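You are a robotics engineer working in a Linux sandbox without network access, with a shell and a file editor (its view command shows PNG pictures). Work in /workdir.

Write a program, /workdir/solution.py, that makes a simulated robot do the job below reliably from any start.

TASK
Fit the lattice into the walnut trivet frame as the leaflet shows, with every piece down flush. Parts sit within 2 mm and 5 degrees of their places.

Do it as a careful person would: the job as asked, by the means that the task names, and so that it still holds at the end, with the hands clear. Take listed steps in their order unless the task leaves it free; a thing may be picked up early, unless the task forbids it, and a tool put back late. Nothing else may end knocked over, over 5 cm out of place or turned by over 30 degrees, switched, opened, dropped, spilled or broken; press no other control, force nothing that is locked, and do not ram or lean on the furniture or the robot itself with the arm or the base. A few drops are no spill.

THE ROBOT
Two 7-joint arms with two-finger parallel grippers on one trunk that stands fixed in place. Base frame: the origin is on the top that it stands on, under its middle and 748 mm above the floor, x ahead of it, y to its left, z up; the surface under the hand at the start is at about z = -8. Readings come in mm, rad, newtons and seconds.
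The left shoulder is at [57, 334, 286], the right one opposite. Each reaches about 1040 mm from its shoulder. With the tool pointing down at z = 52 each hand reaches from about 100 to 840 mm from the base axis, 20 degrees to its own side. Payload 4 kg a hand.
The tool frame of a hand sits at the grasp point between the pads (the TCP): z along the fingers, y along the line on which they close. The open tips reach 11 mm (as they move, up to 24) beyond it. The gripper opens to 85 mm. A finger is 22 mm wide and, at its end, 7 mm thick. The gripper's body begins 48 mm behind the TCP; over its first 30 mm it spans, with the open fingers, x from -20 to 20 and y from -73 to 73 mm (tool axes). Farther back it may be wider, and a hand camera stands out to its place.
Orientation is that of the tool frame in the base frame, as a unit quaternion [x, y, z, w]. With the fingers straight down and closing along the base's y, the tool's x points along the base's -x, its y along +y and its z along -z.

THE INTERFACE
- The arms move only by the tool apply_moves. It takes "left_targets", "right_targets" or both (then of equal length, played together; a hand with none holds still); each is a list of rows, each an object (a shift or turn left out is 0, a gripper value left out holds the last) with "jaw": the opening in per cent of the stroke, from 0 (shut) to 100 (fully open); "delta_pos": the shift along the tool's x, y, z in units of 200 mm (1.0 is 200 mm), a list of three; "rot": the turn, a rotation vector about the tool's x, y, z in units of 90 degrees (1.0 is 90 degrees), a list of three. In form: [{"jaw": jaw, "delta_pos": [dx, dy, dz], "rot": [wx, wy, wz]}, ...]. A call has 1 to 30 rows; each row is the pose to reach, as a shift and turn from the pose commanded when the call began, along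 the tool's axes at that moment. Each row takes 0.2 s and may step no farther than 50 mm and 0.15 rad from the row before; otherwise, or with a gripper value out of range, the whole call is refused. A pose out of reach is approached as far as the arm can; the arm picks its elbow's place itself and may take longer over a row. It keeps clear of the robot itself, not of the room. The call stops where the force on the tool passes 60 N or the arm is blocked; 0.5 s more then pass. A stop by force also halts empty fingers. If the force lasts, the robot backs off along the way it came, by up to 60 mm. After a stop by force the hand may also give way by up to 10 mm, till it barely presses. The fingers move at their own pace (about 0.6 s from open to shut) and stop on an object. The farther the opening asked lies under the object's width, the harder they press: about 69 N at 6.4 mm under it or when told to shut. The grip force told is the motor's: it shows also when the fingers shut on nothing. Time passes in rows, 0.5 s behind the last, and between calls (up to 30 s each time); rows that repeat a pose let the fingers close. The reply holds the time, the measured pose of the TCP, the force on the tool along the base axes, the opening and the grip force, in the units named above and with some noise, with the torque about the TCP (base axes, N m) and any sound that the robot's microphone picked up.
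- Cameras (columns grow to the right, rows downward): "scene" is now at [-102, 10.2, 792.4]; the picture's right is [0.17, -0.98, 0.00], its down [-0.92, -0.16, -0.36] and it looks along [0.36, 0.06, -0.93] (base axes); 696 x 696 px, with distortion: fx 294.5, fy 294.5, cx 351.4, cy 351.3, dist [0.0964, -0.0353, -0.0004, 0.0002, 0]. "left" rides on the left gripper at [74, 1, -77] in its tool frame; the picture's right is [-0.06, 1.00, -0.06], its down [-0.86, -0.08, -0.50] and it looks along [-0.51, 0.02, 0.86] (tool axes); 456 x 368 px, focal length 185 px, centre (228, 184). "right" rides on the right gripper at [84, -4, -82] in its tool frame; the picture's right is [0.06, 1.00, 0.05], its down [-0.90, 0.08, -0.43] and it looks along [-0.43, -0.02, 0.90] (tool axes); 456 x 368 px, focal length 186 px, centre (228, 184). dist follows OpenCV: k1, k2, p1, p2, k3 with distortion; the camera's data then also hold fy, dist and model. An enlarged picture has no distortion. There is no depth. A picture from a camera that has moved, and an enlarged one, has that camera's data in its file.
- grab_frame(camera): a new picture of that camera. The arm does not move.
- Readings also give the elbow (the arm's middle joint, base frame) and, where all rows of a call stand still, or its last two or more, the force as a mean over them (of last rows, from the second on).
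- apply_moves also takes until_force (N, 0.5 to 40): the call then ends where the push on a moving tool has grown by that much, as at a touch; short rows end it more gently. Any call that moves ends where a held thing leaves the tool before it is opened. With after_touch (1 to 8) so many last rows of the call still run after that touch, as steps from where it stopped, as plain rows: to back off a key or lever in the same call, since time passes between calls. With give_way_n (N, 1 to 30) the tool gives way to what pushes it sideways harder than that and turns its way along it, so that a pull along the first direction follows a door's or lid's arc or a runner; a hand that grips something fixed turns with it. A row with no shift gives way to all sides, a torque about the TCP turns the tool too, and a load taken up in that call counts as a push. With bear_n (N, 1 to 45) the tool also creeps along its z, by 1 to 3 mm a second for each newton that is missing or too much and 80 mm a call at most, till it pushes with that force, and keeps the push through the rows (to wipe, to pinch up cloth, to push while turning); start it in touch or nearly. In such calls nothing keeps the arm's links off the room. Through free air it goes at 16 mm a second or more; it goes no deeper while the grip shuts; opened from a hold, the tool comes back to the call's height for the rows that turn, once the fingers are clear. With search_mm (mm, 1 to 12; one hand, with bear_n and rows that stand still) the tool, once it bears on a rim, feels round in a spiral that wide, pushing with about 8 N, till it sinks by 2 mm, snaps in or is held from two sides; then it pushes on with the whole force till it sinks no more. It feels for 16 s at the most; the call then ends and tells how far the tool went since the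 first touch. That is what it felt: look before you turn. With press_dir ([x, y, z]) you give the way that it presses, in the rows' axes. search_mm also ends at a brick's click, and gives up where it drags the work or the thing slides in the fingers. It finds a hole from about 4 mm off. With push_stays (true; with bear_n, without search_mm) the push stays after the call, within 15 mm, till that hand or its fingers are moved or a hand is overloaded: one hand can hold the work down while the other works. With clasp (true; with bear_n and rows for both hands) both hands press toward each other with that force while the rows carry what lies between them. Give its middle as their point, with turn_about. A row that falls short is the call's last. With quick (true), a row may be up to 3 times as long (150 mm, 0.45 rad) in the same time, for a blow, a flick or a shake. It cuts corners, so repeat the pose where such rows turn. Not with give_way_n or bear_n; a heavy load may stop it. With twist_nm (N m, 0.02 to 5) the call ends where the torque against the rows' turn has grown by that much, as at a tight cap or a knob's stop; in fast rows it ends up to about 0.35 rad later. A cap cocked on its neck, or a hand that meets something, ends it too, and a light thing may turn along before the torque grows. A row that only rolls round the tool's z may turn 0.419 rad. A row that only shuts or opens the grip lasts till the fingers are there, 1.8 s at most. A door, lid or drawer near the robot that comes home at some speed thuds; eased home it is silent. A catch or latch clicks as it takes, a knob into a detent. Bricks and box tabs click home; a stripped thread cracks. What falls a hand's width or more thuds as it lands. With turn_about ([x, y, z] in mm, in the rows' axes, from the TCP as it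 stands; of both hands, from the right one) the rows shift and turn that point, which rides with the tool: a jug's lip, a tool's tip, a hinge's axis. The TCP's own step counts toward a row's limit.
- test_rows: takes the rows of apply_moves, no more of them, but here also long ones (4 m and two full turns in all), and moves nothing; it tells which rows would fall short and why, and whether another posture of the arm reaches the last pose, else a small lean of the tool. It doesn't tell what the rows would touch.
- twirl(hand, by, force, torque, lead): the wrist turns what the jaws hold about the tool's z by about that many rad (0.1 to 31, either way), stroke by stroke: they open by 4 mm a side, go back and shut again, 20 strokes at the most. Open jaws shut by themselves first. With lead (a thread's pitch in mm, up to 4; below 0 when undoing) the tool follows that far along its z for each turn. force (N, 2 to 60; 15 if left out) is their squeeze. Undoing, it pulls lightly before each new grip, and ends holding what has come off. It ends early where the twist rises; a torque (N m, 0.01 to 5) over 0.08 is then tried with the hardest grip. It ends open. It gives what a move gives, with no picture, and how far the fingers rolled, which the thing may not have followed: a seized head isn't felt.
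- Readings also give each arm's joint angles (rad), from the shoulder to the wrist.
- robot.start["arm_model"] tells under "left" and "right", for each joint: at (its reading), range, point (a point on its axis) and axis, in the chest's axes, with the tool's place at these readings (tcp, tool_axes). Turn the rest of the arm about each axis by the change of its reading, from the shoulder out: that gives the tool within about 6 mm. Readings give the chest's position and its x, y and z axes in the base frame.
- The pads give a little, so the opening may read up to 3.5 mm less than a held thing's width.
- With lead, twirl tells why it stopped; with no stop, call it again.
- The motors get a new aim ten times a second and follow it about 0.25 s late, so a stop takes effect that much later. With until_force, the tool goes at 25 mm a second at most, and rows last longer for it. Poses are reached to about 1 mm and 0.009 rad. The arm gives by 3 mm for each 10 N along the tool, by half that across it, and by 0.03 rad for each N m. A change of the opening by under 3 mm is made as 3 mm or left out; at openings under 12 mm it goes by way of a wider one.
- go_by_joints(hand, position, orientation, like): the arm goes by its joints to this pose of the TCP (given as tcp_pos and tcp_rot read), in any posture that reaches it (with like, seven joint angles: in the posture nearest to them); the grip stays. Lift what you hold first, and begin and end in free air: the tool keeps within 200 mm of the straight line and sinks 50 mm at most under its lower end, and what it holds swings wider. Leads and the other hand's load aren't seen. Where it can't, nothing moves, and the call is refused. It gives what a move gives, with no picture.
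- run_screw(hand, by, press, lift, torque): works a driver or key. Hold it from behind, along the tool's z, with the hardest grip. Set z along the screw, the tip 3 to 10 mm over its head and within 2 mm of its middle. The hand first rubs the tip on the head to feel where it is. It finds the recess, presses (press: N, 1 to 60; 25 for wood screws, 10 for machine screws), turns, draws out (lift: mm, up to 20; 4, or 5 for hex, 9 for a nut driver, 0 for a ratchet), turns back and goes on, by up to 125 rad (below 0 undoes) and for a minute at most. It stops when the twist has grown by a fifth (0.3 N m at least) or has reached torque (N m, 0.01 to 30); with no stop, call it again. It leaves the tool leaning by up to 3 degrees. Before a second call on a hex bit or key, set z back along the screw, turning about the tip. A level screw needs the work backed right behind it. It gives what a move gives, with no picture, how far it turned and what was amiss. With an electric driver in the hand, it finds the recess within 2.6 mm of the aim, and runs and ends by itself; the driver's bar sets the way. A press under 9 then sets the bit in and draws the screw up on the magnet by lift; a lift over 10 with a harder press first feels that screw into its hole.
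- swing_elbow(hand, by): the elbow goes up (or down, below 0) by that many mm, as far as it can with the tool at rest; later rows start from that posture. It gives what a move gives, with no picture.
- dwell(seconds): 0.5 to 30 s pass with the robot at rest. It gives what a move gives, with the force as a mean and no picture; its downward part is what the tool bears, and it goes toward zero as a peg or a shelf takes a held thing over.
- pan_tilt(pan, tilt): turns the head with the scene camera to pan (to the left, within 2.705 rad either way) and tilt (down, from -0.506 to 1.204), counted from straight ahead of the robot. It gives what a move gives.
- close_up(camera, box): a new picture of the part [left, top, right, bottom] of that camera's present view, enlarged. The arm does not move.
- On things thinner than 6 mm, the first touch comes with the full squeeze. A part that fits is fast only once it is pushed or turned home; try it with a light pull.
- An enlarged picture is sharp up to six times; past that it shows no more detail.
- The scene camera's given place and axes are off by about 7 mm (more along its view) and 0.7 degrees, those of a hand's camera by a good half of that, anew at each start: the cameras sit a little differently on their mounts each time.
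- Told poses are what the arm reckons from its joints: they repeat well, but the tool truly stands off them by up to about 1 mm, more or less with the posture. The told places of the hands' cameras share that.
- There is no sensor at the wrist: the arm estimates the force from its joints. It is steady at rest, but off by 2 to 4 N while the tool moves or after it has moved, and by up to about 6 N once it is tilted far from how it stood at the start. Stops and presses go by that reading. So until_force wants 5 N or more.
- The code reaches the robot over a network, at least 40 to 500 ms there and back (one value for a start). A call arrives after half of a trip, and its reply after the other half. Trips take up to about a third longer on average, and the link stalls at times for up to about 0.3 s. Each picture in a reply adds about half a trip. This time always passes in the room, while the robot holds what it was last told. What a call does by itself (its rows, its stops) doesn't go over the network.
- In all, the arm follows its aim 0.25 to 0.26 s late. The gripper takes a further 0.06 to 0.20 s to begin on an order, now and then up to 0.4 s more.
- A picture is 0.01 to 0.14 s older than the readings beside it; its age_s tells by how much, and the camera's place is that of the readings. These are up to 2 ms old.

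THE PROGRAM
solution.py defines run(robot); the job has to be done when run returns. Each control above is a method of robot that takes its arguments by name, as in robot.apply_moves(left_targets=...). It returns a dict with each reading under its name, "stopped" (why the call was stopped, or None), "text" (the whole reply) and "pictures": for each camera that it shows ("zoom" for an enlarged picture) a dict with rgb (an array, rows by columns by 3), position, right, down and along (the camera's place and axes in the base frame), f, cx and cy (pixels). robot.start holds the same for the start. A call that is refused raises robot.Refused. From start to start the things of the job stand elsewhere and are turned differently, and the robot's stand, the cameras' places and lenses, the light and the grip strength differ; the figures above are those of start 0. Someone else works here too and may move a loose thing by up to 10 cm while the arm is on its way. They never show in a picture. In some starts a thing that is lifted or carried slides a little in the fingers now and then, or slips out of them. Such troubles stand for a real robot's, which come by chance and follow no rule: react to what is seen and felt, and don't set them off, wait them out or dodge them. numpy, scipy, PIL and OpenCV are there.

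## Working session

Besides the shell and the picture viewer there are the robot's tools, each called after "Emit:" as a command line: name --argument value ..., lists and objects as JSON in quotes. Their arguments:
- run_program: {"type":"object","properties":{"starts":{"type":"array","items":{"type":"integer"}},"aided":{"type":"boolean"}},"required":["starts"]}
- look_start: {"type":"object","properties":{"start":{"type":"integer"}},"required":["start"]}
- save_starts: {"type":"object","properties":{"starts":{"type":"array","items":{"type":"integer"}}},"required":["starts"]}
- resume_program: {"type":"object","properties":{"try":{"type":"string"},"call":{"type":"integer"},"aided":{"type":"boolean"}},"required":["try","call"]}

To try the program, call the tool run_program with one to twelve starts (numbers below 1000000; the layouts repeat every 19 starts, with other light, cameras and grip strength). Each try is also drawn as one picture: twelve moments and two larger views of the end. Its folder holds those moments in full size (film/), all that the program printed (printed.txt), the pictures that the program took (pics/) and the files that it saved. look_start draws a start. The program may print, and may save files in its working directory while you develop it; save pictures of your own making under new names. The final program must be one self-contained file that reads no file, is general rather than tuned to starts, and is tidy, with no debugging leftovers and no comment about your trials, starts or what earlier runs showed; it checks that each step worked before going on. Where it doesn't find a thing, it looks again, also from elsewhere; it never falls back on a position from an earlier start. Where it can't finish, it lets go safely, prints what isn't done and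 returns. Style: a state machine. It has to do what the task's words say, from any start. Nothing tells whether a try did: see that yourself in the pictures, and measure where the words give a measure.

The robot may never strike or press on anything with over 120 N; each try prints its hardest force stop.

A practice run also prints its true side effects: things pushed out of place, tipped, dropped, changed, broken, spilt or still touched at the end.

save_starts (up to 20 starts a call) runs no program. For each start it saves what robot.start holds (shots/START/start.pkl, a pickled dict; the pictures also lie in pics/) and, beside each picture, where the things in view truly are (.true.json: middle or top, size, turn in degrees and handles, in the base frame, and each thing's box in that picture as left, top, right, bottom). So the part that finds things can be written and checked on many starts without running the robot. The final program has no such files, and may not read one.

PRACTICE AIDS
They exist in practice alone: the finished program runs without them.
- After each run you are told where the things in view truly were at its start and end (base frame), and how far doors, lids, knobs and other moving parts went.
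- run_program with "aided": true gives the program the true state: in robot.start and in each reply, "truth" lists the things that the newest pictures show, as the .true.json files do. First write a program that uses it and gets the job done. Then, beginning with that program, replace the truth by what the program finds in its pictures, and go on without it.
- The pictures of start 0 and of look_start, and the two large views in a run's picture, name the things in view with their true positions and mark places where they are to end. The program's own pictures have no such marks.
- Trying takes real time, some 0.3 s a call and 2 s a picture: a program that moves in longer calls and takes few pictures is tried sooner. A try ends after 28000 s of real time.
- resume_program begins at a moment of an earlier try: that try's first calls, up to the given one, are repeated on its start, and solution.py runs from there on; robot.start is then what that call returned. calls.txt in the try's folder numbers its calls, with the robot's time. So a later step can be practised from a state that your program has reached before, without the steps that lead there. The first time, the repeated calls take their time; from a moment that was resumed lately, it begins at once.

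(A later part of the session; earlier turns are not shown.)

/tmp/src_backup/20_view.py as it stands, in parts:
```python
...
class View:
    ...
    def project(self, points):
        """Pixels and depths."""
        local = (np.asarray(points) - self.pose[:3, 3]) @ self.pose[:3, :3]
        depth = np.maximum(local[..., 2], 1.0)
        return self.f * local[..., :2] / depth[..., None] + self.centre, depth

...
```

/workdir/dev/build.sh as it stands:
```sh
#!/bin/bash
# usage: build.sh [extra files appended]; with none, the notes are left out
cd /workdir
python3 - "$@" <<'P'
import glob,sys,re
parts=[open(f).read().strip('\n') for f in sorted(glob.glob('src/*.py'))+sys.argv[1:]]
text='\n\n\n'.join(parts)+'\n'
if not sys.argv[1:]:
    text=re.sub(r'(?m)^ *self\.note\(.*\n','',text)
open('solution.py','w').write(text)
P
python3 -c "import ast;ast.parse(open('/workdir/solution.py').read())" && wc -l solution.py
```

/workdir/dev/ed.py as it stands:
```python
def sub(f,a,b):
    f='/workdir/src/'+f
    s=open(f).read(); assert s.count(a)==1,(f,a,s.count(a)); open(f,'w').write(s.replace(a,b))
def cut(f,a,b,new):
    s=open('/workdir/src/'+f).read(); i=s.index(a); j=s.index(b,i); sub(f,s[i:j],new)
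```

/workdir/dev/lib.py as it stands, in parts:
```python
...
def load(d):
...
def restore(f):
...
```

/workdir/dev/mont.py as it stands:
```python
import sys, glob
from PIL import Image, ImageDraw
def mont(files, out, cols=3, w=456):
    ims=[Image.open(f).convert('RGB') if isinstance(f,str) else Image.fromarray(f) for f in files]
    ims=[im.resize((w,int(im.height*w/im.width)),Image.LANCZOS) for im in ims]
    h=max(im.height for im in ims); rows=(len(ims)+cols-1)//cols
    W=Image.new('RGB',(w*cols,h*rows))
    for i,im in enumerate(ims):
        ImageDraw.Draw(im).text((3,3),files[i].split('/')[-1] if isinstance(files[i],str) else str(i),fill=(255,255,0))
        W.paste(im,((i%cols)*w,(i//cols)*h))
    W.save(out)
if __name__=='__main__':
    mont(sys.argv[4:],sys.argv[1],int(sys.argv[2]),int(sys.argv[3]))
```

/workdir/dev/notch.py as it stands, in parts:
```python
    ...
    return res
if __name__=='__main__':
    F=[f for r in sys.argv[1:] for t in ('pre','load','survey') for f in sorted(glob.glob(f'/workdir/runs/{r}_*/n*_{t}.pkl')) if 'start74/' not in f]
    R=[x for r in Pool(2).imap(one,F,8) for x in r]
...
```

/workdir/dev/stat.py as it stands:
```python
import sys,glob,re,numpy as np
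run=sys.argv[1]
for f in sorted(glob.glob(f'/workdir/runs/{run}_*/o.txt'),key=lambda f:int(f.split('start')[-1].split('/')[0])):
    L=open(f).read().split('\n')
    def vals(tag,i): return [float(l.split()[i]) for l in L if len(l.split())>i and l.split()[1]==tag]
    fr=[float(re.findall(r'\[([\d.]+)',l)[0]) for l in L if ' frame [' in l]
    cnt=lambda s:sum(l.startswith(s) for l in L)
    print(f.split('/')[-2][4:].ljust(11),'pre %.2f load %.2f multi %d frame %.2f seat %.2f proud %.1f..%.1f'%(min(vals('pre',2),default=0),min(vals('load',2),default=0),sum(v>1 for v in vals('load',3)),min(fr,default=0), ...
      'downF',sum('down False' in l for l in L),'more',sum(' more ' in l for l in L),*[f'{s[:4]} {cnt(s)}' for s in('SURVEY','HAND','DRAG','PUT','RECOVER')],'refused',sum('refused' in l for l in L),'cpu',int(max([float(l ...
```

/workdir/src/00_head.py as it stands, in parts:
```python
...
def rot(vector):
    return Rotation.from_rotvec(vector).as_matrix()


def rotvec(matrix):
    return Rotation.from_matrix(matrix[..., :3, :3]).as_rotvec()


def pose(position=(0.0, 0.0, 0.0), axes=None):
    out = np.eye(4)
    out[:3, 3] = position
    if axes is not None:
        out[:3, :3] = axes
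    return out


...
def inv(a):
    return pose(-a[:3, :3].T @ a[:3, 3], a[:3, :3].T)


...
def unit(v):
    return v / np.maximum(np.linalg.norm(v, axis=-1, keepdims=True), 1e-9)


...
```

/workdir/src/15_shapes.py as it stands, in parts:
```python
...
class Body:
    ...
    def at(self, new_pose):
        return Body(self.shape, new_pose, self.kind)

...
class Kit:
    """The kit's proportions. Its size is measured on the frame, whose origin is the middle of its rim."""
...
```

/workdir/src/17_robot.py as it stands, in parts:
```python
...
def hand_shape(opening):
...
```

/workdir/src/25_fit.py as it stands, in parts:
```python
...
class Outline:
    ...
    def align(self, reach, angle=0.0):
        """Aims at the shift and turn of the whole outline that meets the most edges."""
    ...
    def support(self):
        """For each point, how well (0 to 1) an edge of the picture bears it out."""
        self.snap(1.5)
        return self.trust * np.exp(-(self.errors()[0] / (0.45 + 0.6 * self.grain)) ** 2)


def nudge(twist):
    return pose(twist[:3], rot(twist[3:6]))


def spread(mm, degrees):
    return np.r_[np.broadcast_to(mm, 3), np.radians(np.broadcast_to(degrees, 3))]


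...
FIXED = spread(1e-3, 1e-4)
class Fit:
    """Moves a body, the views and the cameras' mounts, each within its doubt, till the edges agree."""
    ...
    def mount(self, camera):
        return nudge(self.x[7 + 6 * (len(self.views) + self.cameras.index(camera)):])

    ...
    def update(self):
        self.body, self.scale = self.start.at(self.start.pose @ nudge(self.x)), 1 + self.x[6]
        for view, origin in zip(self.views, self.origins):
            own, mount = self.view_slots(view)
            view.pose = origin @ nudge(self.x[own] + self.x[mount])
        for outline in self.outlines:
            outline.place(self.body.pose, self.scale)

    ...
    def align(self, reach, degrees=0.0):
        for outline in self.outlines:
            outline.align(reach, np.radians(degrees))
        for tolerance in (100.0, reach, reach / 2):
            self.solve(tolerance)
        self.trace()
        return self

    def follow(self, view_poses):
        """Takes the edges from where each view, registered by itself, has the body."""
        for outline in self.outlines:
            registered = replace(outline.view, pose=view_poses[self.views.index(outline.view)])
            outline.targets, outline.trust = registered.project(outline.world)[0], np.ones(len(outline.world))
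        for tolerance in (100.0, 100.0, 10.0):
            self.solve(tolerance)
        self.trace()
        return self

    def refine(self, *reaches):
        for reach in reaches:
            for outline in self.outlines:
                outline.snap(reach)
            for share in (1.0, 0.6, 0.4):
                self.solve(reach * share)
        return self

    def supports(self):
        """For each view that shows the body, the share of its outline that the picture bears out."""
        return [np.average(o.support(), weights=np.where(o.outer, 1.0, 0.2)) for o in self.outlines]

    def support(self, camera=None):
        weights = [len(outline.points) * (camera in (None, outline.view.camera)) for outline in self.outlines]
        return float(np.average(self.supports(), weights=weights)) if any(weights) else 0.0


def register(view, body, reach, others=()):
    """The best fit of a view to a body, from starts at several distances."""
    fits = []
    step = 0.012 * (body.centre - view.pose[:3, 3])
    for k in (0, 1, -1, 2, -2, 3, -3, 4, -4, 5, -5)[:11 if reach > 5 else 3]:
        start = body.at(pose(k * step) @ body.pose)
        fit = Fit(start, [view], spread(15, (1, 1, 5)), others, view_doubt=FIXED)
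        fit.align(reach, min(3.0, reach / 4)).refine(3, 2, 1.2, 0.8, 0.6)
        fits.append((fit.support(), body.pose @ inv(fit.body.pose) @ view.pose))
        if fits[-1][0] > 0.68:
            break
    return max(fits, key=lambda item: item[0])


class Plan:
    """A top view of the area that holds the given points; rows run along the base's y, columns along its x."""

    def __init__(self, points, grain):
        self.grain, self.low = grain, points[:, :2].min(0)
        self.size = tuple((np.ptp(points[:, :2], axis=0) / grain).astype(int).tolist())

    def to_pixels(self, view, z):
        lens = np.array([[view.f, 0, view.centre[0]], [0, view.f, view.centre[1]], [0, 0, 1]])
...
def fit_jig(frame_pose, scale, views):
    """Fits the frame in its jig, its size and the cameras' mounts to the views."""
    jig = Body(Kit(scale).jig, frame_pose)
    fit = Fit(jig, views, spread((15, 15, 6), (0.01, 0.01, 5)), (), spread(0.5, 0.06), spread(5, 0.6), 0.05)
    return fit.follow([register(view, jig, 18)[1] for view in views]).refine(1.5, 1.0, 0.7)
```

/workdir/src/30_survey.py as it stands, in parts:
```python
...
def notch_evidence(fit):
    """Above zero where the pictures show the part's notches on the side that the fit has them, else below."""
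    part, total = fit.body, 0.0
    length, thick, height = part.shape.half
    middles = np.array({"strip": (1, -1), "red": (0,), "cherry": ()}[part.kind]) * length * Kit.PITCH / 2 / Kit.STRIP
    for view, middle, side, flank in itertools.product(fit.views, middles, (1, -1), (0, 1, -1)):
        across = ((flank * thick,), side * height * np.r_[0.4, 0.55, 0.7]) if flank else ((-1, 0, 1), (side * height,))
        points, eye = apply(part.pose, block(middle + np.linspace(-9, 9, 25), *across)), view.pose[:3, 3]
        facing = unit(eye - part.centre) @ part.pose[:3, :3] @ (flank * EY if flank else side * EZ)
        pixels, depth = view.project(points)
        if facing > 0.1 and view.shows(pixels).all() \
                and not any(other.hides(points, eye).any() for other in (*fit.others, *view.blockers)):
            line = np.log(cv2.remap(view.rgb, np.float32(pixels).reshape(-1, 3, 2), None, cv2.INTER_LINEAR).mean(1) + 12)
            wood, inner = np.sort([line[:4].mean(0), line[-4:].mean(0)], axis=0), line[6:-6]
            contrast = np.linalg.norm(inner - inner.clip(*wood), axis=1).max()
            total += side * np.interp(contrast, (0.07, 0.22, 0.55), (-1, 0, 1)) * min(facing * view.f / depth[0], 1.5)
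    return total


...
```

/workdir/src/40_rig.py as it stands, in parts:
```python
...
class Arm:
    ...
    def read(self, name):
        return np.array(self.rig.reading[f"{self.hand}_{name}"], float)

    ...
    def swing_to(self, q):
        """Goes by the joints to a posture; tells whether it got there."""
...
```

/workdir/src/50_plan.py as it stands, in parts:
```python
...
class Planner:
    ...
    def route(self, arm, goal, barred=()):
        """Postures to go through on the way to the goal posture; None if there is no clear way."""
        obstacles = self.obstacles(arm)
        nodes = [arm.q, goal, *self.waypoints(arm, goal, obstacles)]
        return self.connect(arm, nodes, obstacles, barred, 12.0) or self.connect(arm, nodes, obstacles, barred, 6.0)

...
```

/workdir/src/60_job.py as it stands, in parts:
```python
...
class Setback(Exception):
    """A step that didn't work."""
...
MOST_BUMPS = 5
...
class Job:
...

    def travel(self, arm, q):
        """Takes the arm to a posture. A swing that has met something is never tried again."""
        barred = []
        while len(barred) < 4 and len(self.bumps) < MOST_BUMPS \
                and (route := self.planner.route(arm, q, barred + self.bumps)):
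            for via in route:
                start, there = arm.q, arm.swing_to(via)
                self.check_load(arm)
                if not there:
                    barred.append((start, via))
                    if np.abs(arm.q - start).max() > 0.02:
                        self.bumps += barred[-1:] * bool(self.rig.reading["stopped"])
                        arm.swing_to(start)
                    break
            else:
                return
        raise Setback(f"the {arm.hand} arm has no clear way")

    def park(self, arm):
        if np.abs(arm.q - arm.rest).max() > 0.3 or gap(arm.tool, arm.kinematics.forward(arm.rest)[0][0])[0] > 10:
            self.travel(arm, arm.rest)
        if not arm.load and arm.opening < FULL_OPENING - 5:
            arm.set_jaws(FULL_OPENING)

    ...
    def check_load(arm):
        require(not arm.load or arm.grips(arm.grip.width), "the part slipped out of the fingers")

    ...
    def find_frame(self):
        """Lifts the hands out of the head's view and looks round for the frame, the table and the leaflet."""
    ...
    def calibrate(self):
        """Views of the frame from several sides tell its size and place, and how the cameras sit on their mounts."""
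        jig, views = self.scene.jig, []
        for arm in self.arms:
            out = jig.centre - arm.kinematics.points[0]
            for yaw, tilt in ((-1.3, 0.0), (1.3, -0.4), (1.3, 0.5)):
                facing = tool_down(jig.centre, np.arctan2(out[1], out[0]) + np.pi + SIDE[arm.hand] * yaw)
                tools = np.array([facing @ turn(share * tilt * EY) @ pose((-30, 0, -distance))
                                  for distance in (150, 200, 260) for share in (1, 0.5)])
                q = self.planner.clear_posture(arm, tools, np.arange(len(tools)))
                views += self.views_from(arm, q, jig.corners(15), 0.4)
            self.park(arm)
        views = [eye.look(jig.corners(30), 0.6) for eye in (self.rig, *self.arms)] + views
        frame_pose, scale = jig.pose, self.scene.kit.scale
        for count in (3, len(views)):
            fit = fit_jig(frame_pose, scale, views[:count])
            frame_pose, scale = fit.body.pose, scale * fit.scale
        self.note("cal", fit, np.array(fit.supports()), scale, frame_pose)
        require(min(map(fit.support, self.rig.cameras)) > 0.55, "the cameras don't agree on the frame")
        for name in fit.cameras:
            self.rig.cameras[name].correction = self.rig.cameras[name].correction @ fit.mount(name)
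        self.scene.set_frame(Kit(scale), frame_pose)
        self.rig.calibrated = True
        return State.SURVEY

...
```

```bash
cd /workdir && python3 dev/stat.py 026 | cut -c1-150; grep -E "first|cal |rest" runs/026_start117/o.txt | cut -c1-170 | head -8; grep -h " cal " runs/026_*/o.txt | cut -c1-70; python3 - <<'P'
import cv2
im=cv2.imread('/workdir/runs/026_start117/n003_cal.jpg'); print(im.shape); cv2.imwrite('/tmp/m.png',cv2.resize(im[:,:2100],None,fx=.6,fy=.6,interpolation=cv2.INTER_AREA))
P
```

```text
start29     pre 0.77 load 0.73 multi 1 frame 0.63 seat 0.79 proud -0.6..0.2 downF 0 more 0 SURV 2 HAND 0 DRAG 0 PUT 0 RECO 0 refused 0 cpu 11
start74     pre 0.80 load 0.73 multi 0 frame 0.68 seat 0.84 proud -0.5..0.1 downF 1 more 0 SURV 3 HAND 1 DRAG 1 PUT 0 RECO 0 refused 0 cpu 10
start114    pre 0.81 load 0.73 multi 1 frame 0.65 seat 0.72 proud -0.2..0.2 downF 0 more 0 SURV 2 HAND 0 DRAG 0 PUT 0 RECO 0 refused 0 cpu 10
start115    pre 0.82 load 0.76 multi 0 frame 0.69 seat 0.70 proud -0.2..0.2 downF 1 more 0 SURV 2 HAND 0 DRAG 0 PUT 0 RECO 0 refused 0 cpu 11
start116    pre 0.81 load 0.74 multi 0 frame 0.77 seat 0.76 proud -0.4..0.3 downF 2 more 0 SURV 2 HAND 0 DRAG 0 PUT 0 RECO 0 refused 0 cpu 9
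start117    pre 0.00 load 0.00 multi 0 frame 0.00 seat 0.00 proud 0.0..0.0 downF 0 more 0 SURV 0 HAND 0 DRAG 0 PUT 0 RECO 4 refused 0 cpu 0
start118    pre 0.83 load 0.74 multi 0 frame 0.64 seat 0.72 proud -0.6..0.4 downF 0 more 0 SURV 2 HAND 0 DRAG 0 PUT 0 RECO 0 refused 0 cpu 8
start119    pre 0.80 load 0.72 multi 2 frame 0.64 seat 0.71 proud -0.8..0.2 downF 0 more 0 SURV 2 HAND 2 DRAG 0 PUT 0 RECO 0 refused 0 cpu 10
start120    pre 0.77 load 0.74 multi 0 frame 0.69 seat 0.76 proud -0.3..0.4 downF 0 more 0 SURV 4 HAND 4 DRAG 1 PUT 0 RECO 1 refused 2 cpu 21
start121    pre 0.81 load 0.72 multi 2 frame 0.68 seat 0.69 proud -0.2..0.4 downF 0 more 0 SURV 2 HAND 2 DRAG 0 PUT 0 RECO 1 refused 4 cpu 19
start122    pre 0.82 load 0.74 multi 0 frame 0.68 seat 0.70 proud -0.4..0.3 downF 1 more 0 SURV 2 HAND 2 DRAG 0 PUT 0 RECO 0 refused 1 cpu 14
start125    pre 0.74 load 0.73 multi 0 frame 0.62 seat 0.76 proud -0.6..0.3 downF 0 more 0 SURV 2 HAND 1 DRAG 0 PUT 0 RECO 0 refused 0 cpu 13
  000 first 0.82 <350.4 73.9 -4.3|0.0 0.0 -86.0> [619.63 423.1 ] <537.7 95.7 -4.3|0.0 0.0 -88.2> F [-0.  0. -1.] w 85.1
  001 rest [-0.53  0.24 -0.    1.25 -0.2   1.81  0.43] <405.3 459.0 417.9|165.3 4.9 -4.6> F [-0.  0. -1.] w 85.1
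  002 rest [-0.63  0.26 -0.    1.3  -0.41  1.8   0.45] <421.4 -442.2 418.6|-153.2 10.4 -2.4> F [-0.  0. -1.] w 85.1
  003 cal [0.53 0.82 0.81 0.85 0.84 0.9  0.9  0.89 0.84] 1.02 <353.7 65.3 28.9|0.0 -0.0 -86.7> F [0. 0. 1.] w 85.1
  004 first 0.82 <349.9 74.3 -4.3|0.0 0.0 -86.1> [619.94 422.98] <537.5 95.6 -4.3|-0.0 0.0 -88.2> F [-0. -0. -0.] w 85.1
  005 rest [-0.53  0.24 -0.    1.25 -0.2   1.81  0.43] <405.2 459.1 417.9|165.3 4.9 -4.6> F [-0. -0. -0.] w 85.1
  006 rest [-0.63  0.26 -0.    1.3  -0.41  1.8   0.44] <421.2 -442.2 418.7|-153.2 10.4 -2.3> F [-0. -0. -0.] w 85.1
  007 cal [0.53 0.82 0.81 0.9  0.85 0.9  0.9  0.89 0.83] 1.02 <353.7 65.4 28.7|0.0 -0.0 -86.7> F [ 0. -0.  1.] w 85.1
  003 cal [0.77 0.78 0.76 0.85 0.82 0.88 0.85 0.84 0.87] 1.00 <368.9 -
  003 cal [0.78 0.8  0.82 0.87 0.83 0.88 0.88 0.85 0.89] 1.07 <357.9 -
  003 cal [0.87 0.83 0.84 0.9  0.84 0.9  0.9  0.89 0.88] 0.94 <277.1 9
  003 cal [0.53 0.82 0.81 0.85 0.84 0.9  0.9  0.89 0.84] 1.02 <353.7 6
  007 cal [0.53 0.82 0.81 0.9  0.85 0.9  0.9  0.89 0.83] 1.02 <353.7 6
  011 cal [0.53 0.82 0.81 0.92 0.85 0.9  0.9  0.89 0.83] 1.02 <353.7 6
  015 cal [0.53 0.81 0.81 0.92 0.85 0.9  0.89 0.89 0.84] 1.02 <353.7 6
  003 cal [0.79 0.79 0.85 0.81 0.81 0.79 0.85 0.86 0.88] 0.97 <374.3 -
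  003 cal [0.82 0.81 0.82 0.9  0.83 0.9  0.9  0.86 0.9 ] 1.03 <374.6 -
  003 cal [0.85 0.8  0.79 0.92 0.85 0.89 0.89 0.83 0.9 ] 1.07 <382.5 1
  003 cal [0.78 0.81 0.81 0.9  0.86 0.9  0.88 0.85] 1.05 <285.9 243.1 
  003 cal [0.82 0.82 0.81 0.91 0.86 0.91 0.9  0.86 0.9 ] 0.93 <369.2 1
  003 cal [0.75 0.77 0.81 0.88 0.82 0.85 0.86 0.87 0.88] 1.06 <346.7 7
  003 cal [0.75 0.79 0.83 0.91 0.79 0.91 0.89 0.81 0.89] 1.00 <515.8 3
  003 cal [0.8  0.85 0.73 0.88 0.91 0.89 0.9  0.85 0.9 ] 0.98 <493.6 6
(700, 6336, 3)
```

View /tmp/m.png

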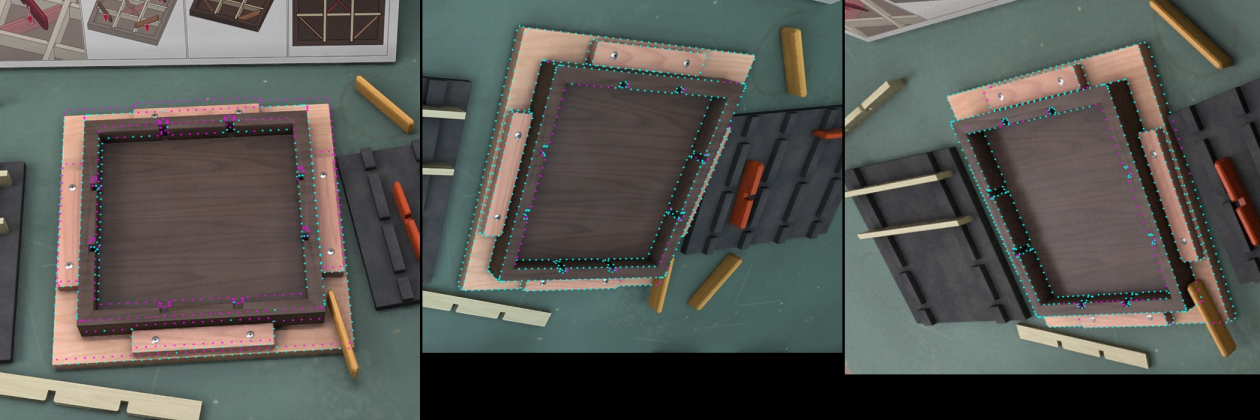

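```bash
cd /workdir && cat > /tmp/a.py <<'P'
exec(open('/workdir/dev/lib.py').read())
job,D=restore('runs/026_start117/n003_cal.pkl'); sc=job.scene
views=D['V']
for v in views[3:]:
    a=job.rig.arms[v.camera]; v.blockers=[Body(hand_shape(85),v.told@inv(a.mount))]
F=pickle.load(open('runs/026_start117/n000_first.pkl','rb'))
fp,s=F['frame'],F['scale']; print(fp[:3,3],s, (inv(F['views'][0]['origin'])@F['views'][0]['pose'])[:3,3])
for c in (3,9,9):
    body=Body(Kit(s).jig,fp); view=views[0]; step = 0.012 * (body.centre - view.pose[:3, 3]); o=[]
    for k in (0, 1, -1, 2, -2, 3, -3):
        fit = Fit(body.at(pose(k * step) @ body.pose), [view], spread(15, (1, 1, 5)), (), view_doubt=FIXED)
        fit.align(18, 3).refine(3, 2, 1.2, 0.8, 0.6); o.append('%.2f%s'%(fit.support(),(fit.body.centre-body.centre).round()))
    print(*o)
    fit=fit_jig(fp,s,views[:c]); fp,s=fit.body.pose,s*fit.scale
    print(np.array(fit.supports()),s,fp[:3,3],fit.mount('scene')[:3,3],np.degrees(rotvec(fit.mount('scene'))))
P
python3 /tmp/a.py
```

```text
[345.13  73.36  32.02] 1.0085745114524625 [-0.73  2.77  0.12]
0.81[-15.   8.  -8.] 0.81[-15.   8.  -8.] 0.82[-14.   8.  -8.] 0.48[ -7.   8. -20.] 0.43[-26.   4.  10.] 0.37[  4.  15. -38.] 0.38[-26.   2.  18.]
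[0.81 0.82 0.81] 1.022300319625175 [354.85  66.59  28.  ] [ 2.41 -2.08 -4.59] [1.32 0.86 0.03]
0.53[-14.  16. -14.] 0.50[-11.  17. -15.] 0.53[-14.  16. -14.] 0.42[  7.  18. -14.] 0.35[-30.  11.  14.] 0.33[ 28.  19. -14.] 0.35[-28.  10.  10.]
[0.53 0.82 0.82 0.85 0.84 0.9  0.9  0.89 0.84] 1.0224717278950617 [353.7   65.3   28.86] [ 4.92 -8.58 -7.66] [0.57 0.79 0.16]
0.53[-13.  18. -15.] 0.53[-13.  18. -15.] 0.41[-20.  15.  -5.] 0.42[  8.  19. -15.] 0.38[-28.  12.   9.] 0.33[ 30.  20. -15.] 0.37[-30.  11.  14.]
[0.53 0.82 0.82 0.86 0.84 0.9  0.9  0.89 0.84] 1.0224811277450745 [353.7   65.3   28.86] [ 4.89 -8.59 -7.68] [0.57 0.79 0.16]
```

```bash
cd /workdir && cat > /tmp/e.py <<'P'
exec(open('/workdir/dev/ed.py').read())
cut('25_fit.py','def register(','class Plan:','''def register(view, body):
    """The view's pose in which it fits the body best, from starts at several distances and to all sides."""
    ray, fits = body.centre - view.pose[:3, 3], []
    aside = 0.022 * np.linalg.norm(ray) * view.pose[:3, :2].T
    starts = {*itertools.product((0,), (0,), range(-5, 6)), *itertools.product((0, 1, -1), (0, 1, -1), (0, 2, -2))}
    for shift in sorted(starts, key=np.linalg.norm) @ np.array([*aside, 0.012 * ray]):
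        fit = Fit(body.at(pose(shift) @ body.pose), [view], spread(15, (1, 1, 5)), view_doubt=FIXED)
        fit.align(18, 3).refine(3, 2, 1.2, 0.8, 0.6)
        fits.append((fit.support(), body.pose @ inv(fit.body.pose) @ view.pose))
        if fits[-1][0] > 0.68:
            break
    return max(fits, key=lambda item: item[0])[1]


''')
sub('25_fit.py','register(view, jig, 18)[1]','register(view, jig)')
sub('60_job.py','''            frame_pose, scale = fit.body.pose, scale * fit.scale
''','''            frame_pose, scale = fit.body.pose, scale * fit.scale
            views = [replace(view, pose=view.pose @ fit.mount(view.camera)) for view in views]
''')
sub('60_job.py','''        for name in fit.cameras:
            self.rig.cameras[name].correction = self.rig.cameras[name].correction @ fit.mount(name)
''','''        for view in views[:3]:
            self.rig.cameras[view.camera].correction = inv(view.told) @ view.pose
''')
sub('30_survey.py','''            line = np.log(cv2.remap(view.rgb, np.float32(pixels).reshape(-1, 3, 2), None, cv2.INTER_LINEAR).mean(1) + 12)
''','''            colours = cv2.remap(view.rgb, np.float32(pixels).reshape(-1, 3, 2), None, cv2.INTER_LINEAR)
            line = np.log(colours.mean(1) + 12)
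''')
P
python3 /tmp/e.py; grep -n "register(" src/*.py; cat > dev/calstress.py <<'P'
exec(open('/workdir/dev/lib.py').read())
from multiprocessing import Pool
def one(a):
    d,seed=a; cv2.setNumThreads(1); R=np.random.default_rng(seed); t=time.time()
    job,D=restore(d+'/n003_cal.pkl'); _,F=restore(d+'/n000_first.pkl')
    true={v.camera:inv(v.told)@v.pose for v in D['VF']}
    if 'start117' in d: true['scene']=pose((2.4,-2,-4.6),rot(np.radians([1.32,.86,.03])))
    err={c:nudge(R.normal(size=6)*(spread((5,5,9),.5) if c=='scene' else spread((2.5,2.5,5),.3))*K) for c in true}
    wrong=lambda v:replace(v,pose=v.told@true[v.camera]@err[v.camera])
    views=[wrong(v) for v in D['V']]; v0=wrong(F['V'][0])
    for v in views[3:]: v.blockers=[Body(hand_shape(85),v.told@inv(job.rig.arms[v.camera].mount))]
    found=find_frame(v0); fit=fit_jig(*found,[v0]); s0=fit.support(); fp,s=fit.body.pose,found[1]*fit.scale; e0=np.linalg.norm(fp[:3,3]-D['end'][:3,3])
    for c in (3,len(views)):
        fit=fit_jig(fp,s,views[:c]); fp,s=fit.body.pose,s*fit.scale
        views=[replace(v,pose=v.pose@fit.mount(v.camera)) for v in views]
    return min(fit.supports()),'%s first %.2f off %.0f least %.2f err %.1f t %.0f'%(d[14:],s0,e0,min(fit.supports()),np.linalg.norm(fp[:3,3]-D['end'][:3,3]),time.time()-t),e0,np.linalg.norm(fp[:3,3]-D['end'][:3,3])
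K=float(sys.argv[1])
if __name__=='__main__':
    Ds=[d for r in('024','025','026') for d in sorted(glob.glob(f'/workdir/runs/{r}_*')) if '025_start74' not in d]
    R=Pool(2).map(one,[(d,i*100+k) for i,d in enumerate(Ds) for k in range(3)],1)
    print(len(R),'first off',np.percentile([r[2] for r in R],[50,90,100]),'err',np.percentile([r[3] for r in R],[50,90,100])); print(*[r[1] for r in sorted(R)[:6]],sep='\n')
P
time python3 dev/calstress.py 1.7
```

```text
src/25_fit.py:182:def register(view, body):
src/25_fit.py:260:    return fit.follow([register(view, jig) for view in views]).refine(1.5, 1.0, 0.7)
81 first off [14.11 24.18 34.35] err [0.28 1.   5.93]
025_start48 first 0.82 off 15 least 0.13 err 4.1 t 23
026_start114 first 0.79 off 18 least 0.26 err 5.9 t 30
025_start55 first 0.77 off 24 least 0.32 err 2.4 t 21
024_start9 first 0.82 off 12 least 0.35 err 3.4 t 28
025_start70 first 0.83 off 34 least 0.36 err 1.2 t 24
025_start32 first 0.79 off 10 least 0.52 err 0.6 t 21
real	6m44.528s
user	11m40.929s
sys	1m33.948s
```

```bash
cd /workdir && cat > /tmp/a.py <<'P'
exec(open('/workdir/dev/lib.py').read())
M={'scene':[],'hand':[]}
for f in glob.glob('runs/*/n00[0-3]_cal.pkl'):
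    if '025_start74' in f or '026_start117' in f: continue
    D=pickle.load(open(f,'rb'))
    for c,m in {v['camera']:inv(v['told'])@v['pose'] for v in D['views']}.items(): M['scene' if c=='scene' else 'hand'].append(np.r_[m[:3,3],np.degrees(rotvec(m))])
for k,v in M.items(): print(k,len(v),np.std(v,0),np.abs(v).max(0))
P
python3 /tmp/a.py
cat > /tmp/e.py <<'P'
exec(open('/workdir/dev/ed.py').read())
sub('25_fit.py','''"""The view's pose in which it fits the body best, from starts at several distances and to all sides."""''','''"""The pose in which the view fits the body best, tried from all sides; None if it doesn't fit."""''')
sub('25_fit.py','''ray, fits = body.centre - view.pose[:3, 3], []
    aside = 0.022 * np.linalg.norm(ray) * view.pose[:3, :2].T
''','''ray, fits = body.centre - view.pose[:3, 3], [(0.5, None)]
    steps = np.array([*(20 * view.pose[:3, :2].T), 0.007 * ray + 4 * unit(ray)])
''')
sub('25_fit.py','''@ np.array([*aside, 0.012 * ray]):''','''@ steps:''')
cut('25_fit.py','''        for outline in self.outlines:
            registered =''','''        for tolerance in (100.0, 100.0''','''        self.outlines = [outline for outline in self.outlines if view_poses[self.views.index(outline.view)] is not None]
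        for outline in self.outlines:
            registered = replace(outline.view, pose=view_poses[self.views.index(outline.view)])
            outline.targets, outline.trust = registered.project(outline.world)[0], np.ones(len(outline.world))
''')
sub('60_job.py','for count in (3, len(views)):','for count in (3, len(views), len(views)):')
P
python3 /tmp/e.py; sed -i 's/for c in (3,len(views)):/for c in (3,len(views),len(views)):/' dev/calstress.py; time python3 dev/calstress.py 1.7
```

```text
scene 65 [3.16 4.07 8.38 0.4  0.37 0.42] [ 7.53 10.37 22.22  1.2   0.96  1.13]
hand 130 [2.53 2.27 4.86 0.24 0.26 0.26] [ 7.58  7.26 11.32  0.79  0.74  0.71]
Still running in the background as job /tmp/bash_jobs.1000/824f857218c9 (pid 7608).
```

```bash
cat /tmp/bash_jobs.1000/824f857218c9/stdout
```

```text
scene 65 [3.16 4.07 8.38 0.4  0.37 0.42] [ 7.53 10.37 22.22  1.2   0.96  1.13]
hand 130 [2.53 2.27 4.86 0.24 0.26 0.26] [ 7.58  7.26 11.32  0.79  0.74  0.71]
81 first off [14.11 24.17 34.35] err [0.18 0.35 0.44]
025_start36 first 0.69 off 19 least 0.71 err 0.0 t 13
025_start36 first 0.79 off 11 least 0.71 err 0.0 t 7
025_start36 first 0.80 off 16 least 0.72 err 0.0 t 8
026_start74 first 0.79 off 9 least 0.72 err 0.3 t 16
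026_start74 first 0.79 off 5 least 0.72 err 0.4 t 15
026_start74 first 0.80 off 11 least 0.72 err 0.3 t 12
```

```bash
cd /workdir && grep -B9 -A7 "no clear way" runs/026_start121/o.txt | cut -c1-170; grep -h -B3 refused runs/026_start120/o.txt runs/025_start55/o.txt runs/026_start122/o.txt | grep -E "^[A-Z]|refused" | cut -c1-100
```

```text
  018 at <-0.1 0.3 0.8|0.0 0.0 0.0> F [-1.  0.  5.] w 34.0
INSPECT t=171
  019 load 0.91 1 12.16 <-0.6 -0.6 0.3|-0.3 0.1 -0.1> F [-0.  1.  1.] w 20.1
HAND_OVER t=171
  020 meet <222.2 -241.7 77.4|50.8 20.8 44.4> <-0.0 0.0 23.9|0.0 180.0 0.0> <60.7 22.3 -0.1|90.0 0.0 0.4> F [-0.  1.  1.] w 20.1
    refused go_by_joints it found no way there; nothing moved
    refused go_by_joints it found no way there; nothing moved
    refused go_by_joints it found no way there; nothing moved
    refused go_by_joints it found no way there; nothing moved
  !! Setback('the left arm has no clear way') 
RECOVER t=188
INSPECT t=188
  021 load 0.88 1 11.58 <-0.1 0.6 -0.1|-0.4 -0.2 0.2> F [-0. -0.  1.] w 20.1
HAND_OVER t=188
  022 meet <383.8 -162.4 82.4|53.0 -2.7 0.7> <0.0 -0.0 23.9|-180.0 0.0 0.0> <60.8 21.5 0.0|90.3 -0.0 0.1> F [-0. -0.  1.] w 20.1
  023 load 0.87 4 12.55 <-0.3 -1.9 0.0|0.1 -0.1 1.9> F [-1. -0.  1.] w 20.1
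  024 both [-1.9 -0.1  0.4] F [ 2. -1.  1.] w 6.3
HAND_OVER t=660
    refused go_by_joints it found no way there; nothing moved
INSPECT t=839
INSERT t=839
    refused go_by_joints it found no way there; nothing moved
HAND_OVER t=606
    refused go_by_joints it found no way there; nothing moved
INSPECT t=640
INSERT t=640
    refused go_by_joints it found no way there; nothing moved
HAND_OVER t=605
    refused go_by_joints it found no way there; nothing moved
```

```bash
cd /workdir && cat > /tmp/e.py <<'P'
exec(open('/workdir/dev/ed.py').read())
cut('60_job.py','    def travel(self','    def park(self','''    def travel(self, arm, q):
        barred = []
        while len(barred) < 4 and len(self.bumps) < MOST_BUMPS \\
                and (route := self.planner.route(arm, q, barred + self.bumps)):
            if all(self.swing(arm, via, barred) for via in route):
                return
        raise Setback(f"the {arm.hand} arm has no clear way")

    def swing(self, arm, q, barred):
        """One leg of a route. If it fails the arm goes back and the leg is barred, for good if it met something."""
        start, there = arm.q, arm.swing_to(q)
        self.check_load(arm)
        if not there:
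            moved = np.abs(arm.q - start).max() > 0.02
            (self.bumps if moved and self.rig.reading["stopped"] else barred).append((start, q))
            if moved:
                arm.swing_to(start)
        return there

''')
P
python3 /tmp/e.py; dev/build.sh && python3 dev/lint.py | tail -4; dev/build.sh dev/trace.py
```

```text
2076 solution.py
set()
{'_'}
[]
['# A light thing looks a little wider on a dark ground; such widening must not count as nearness.']
2163 solution.py
```

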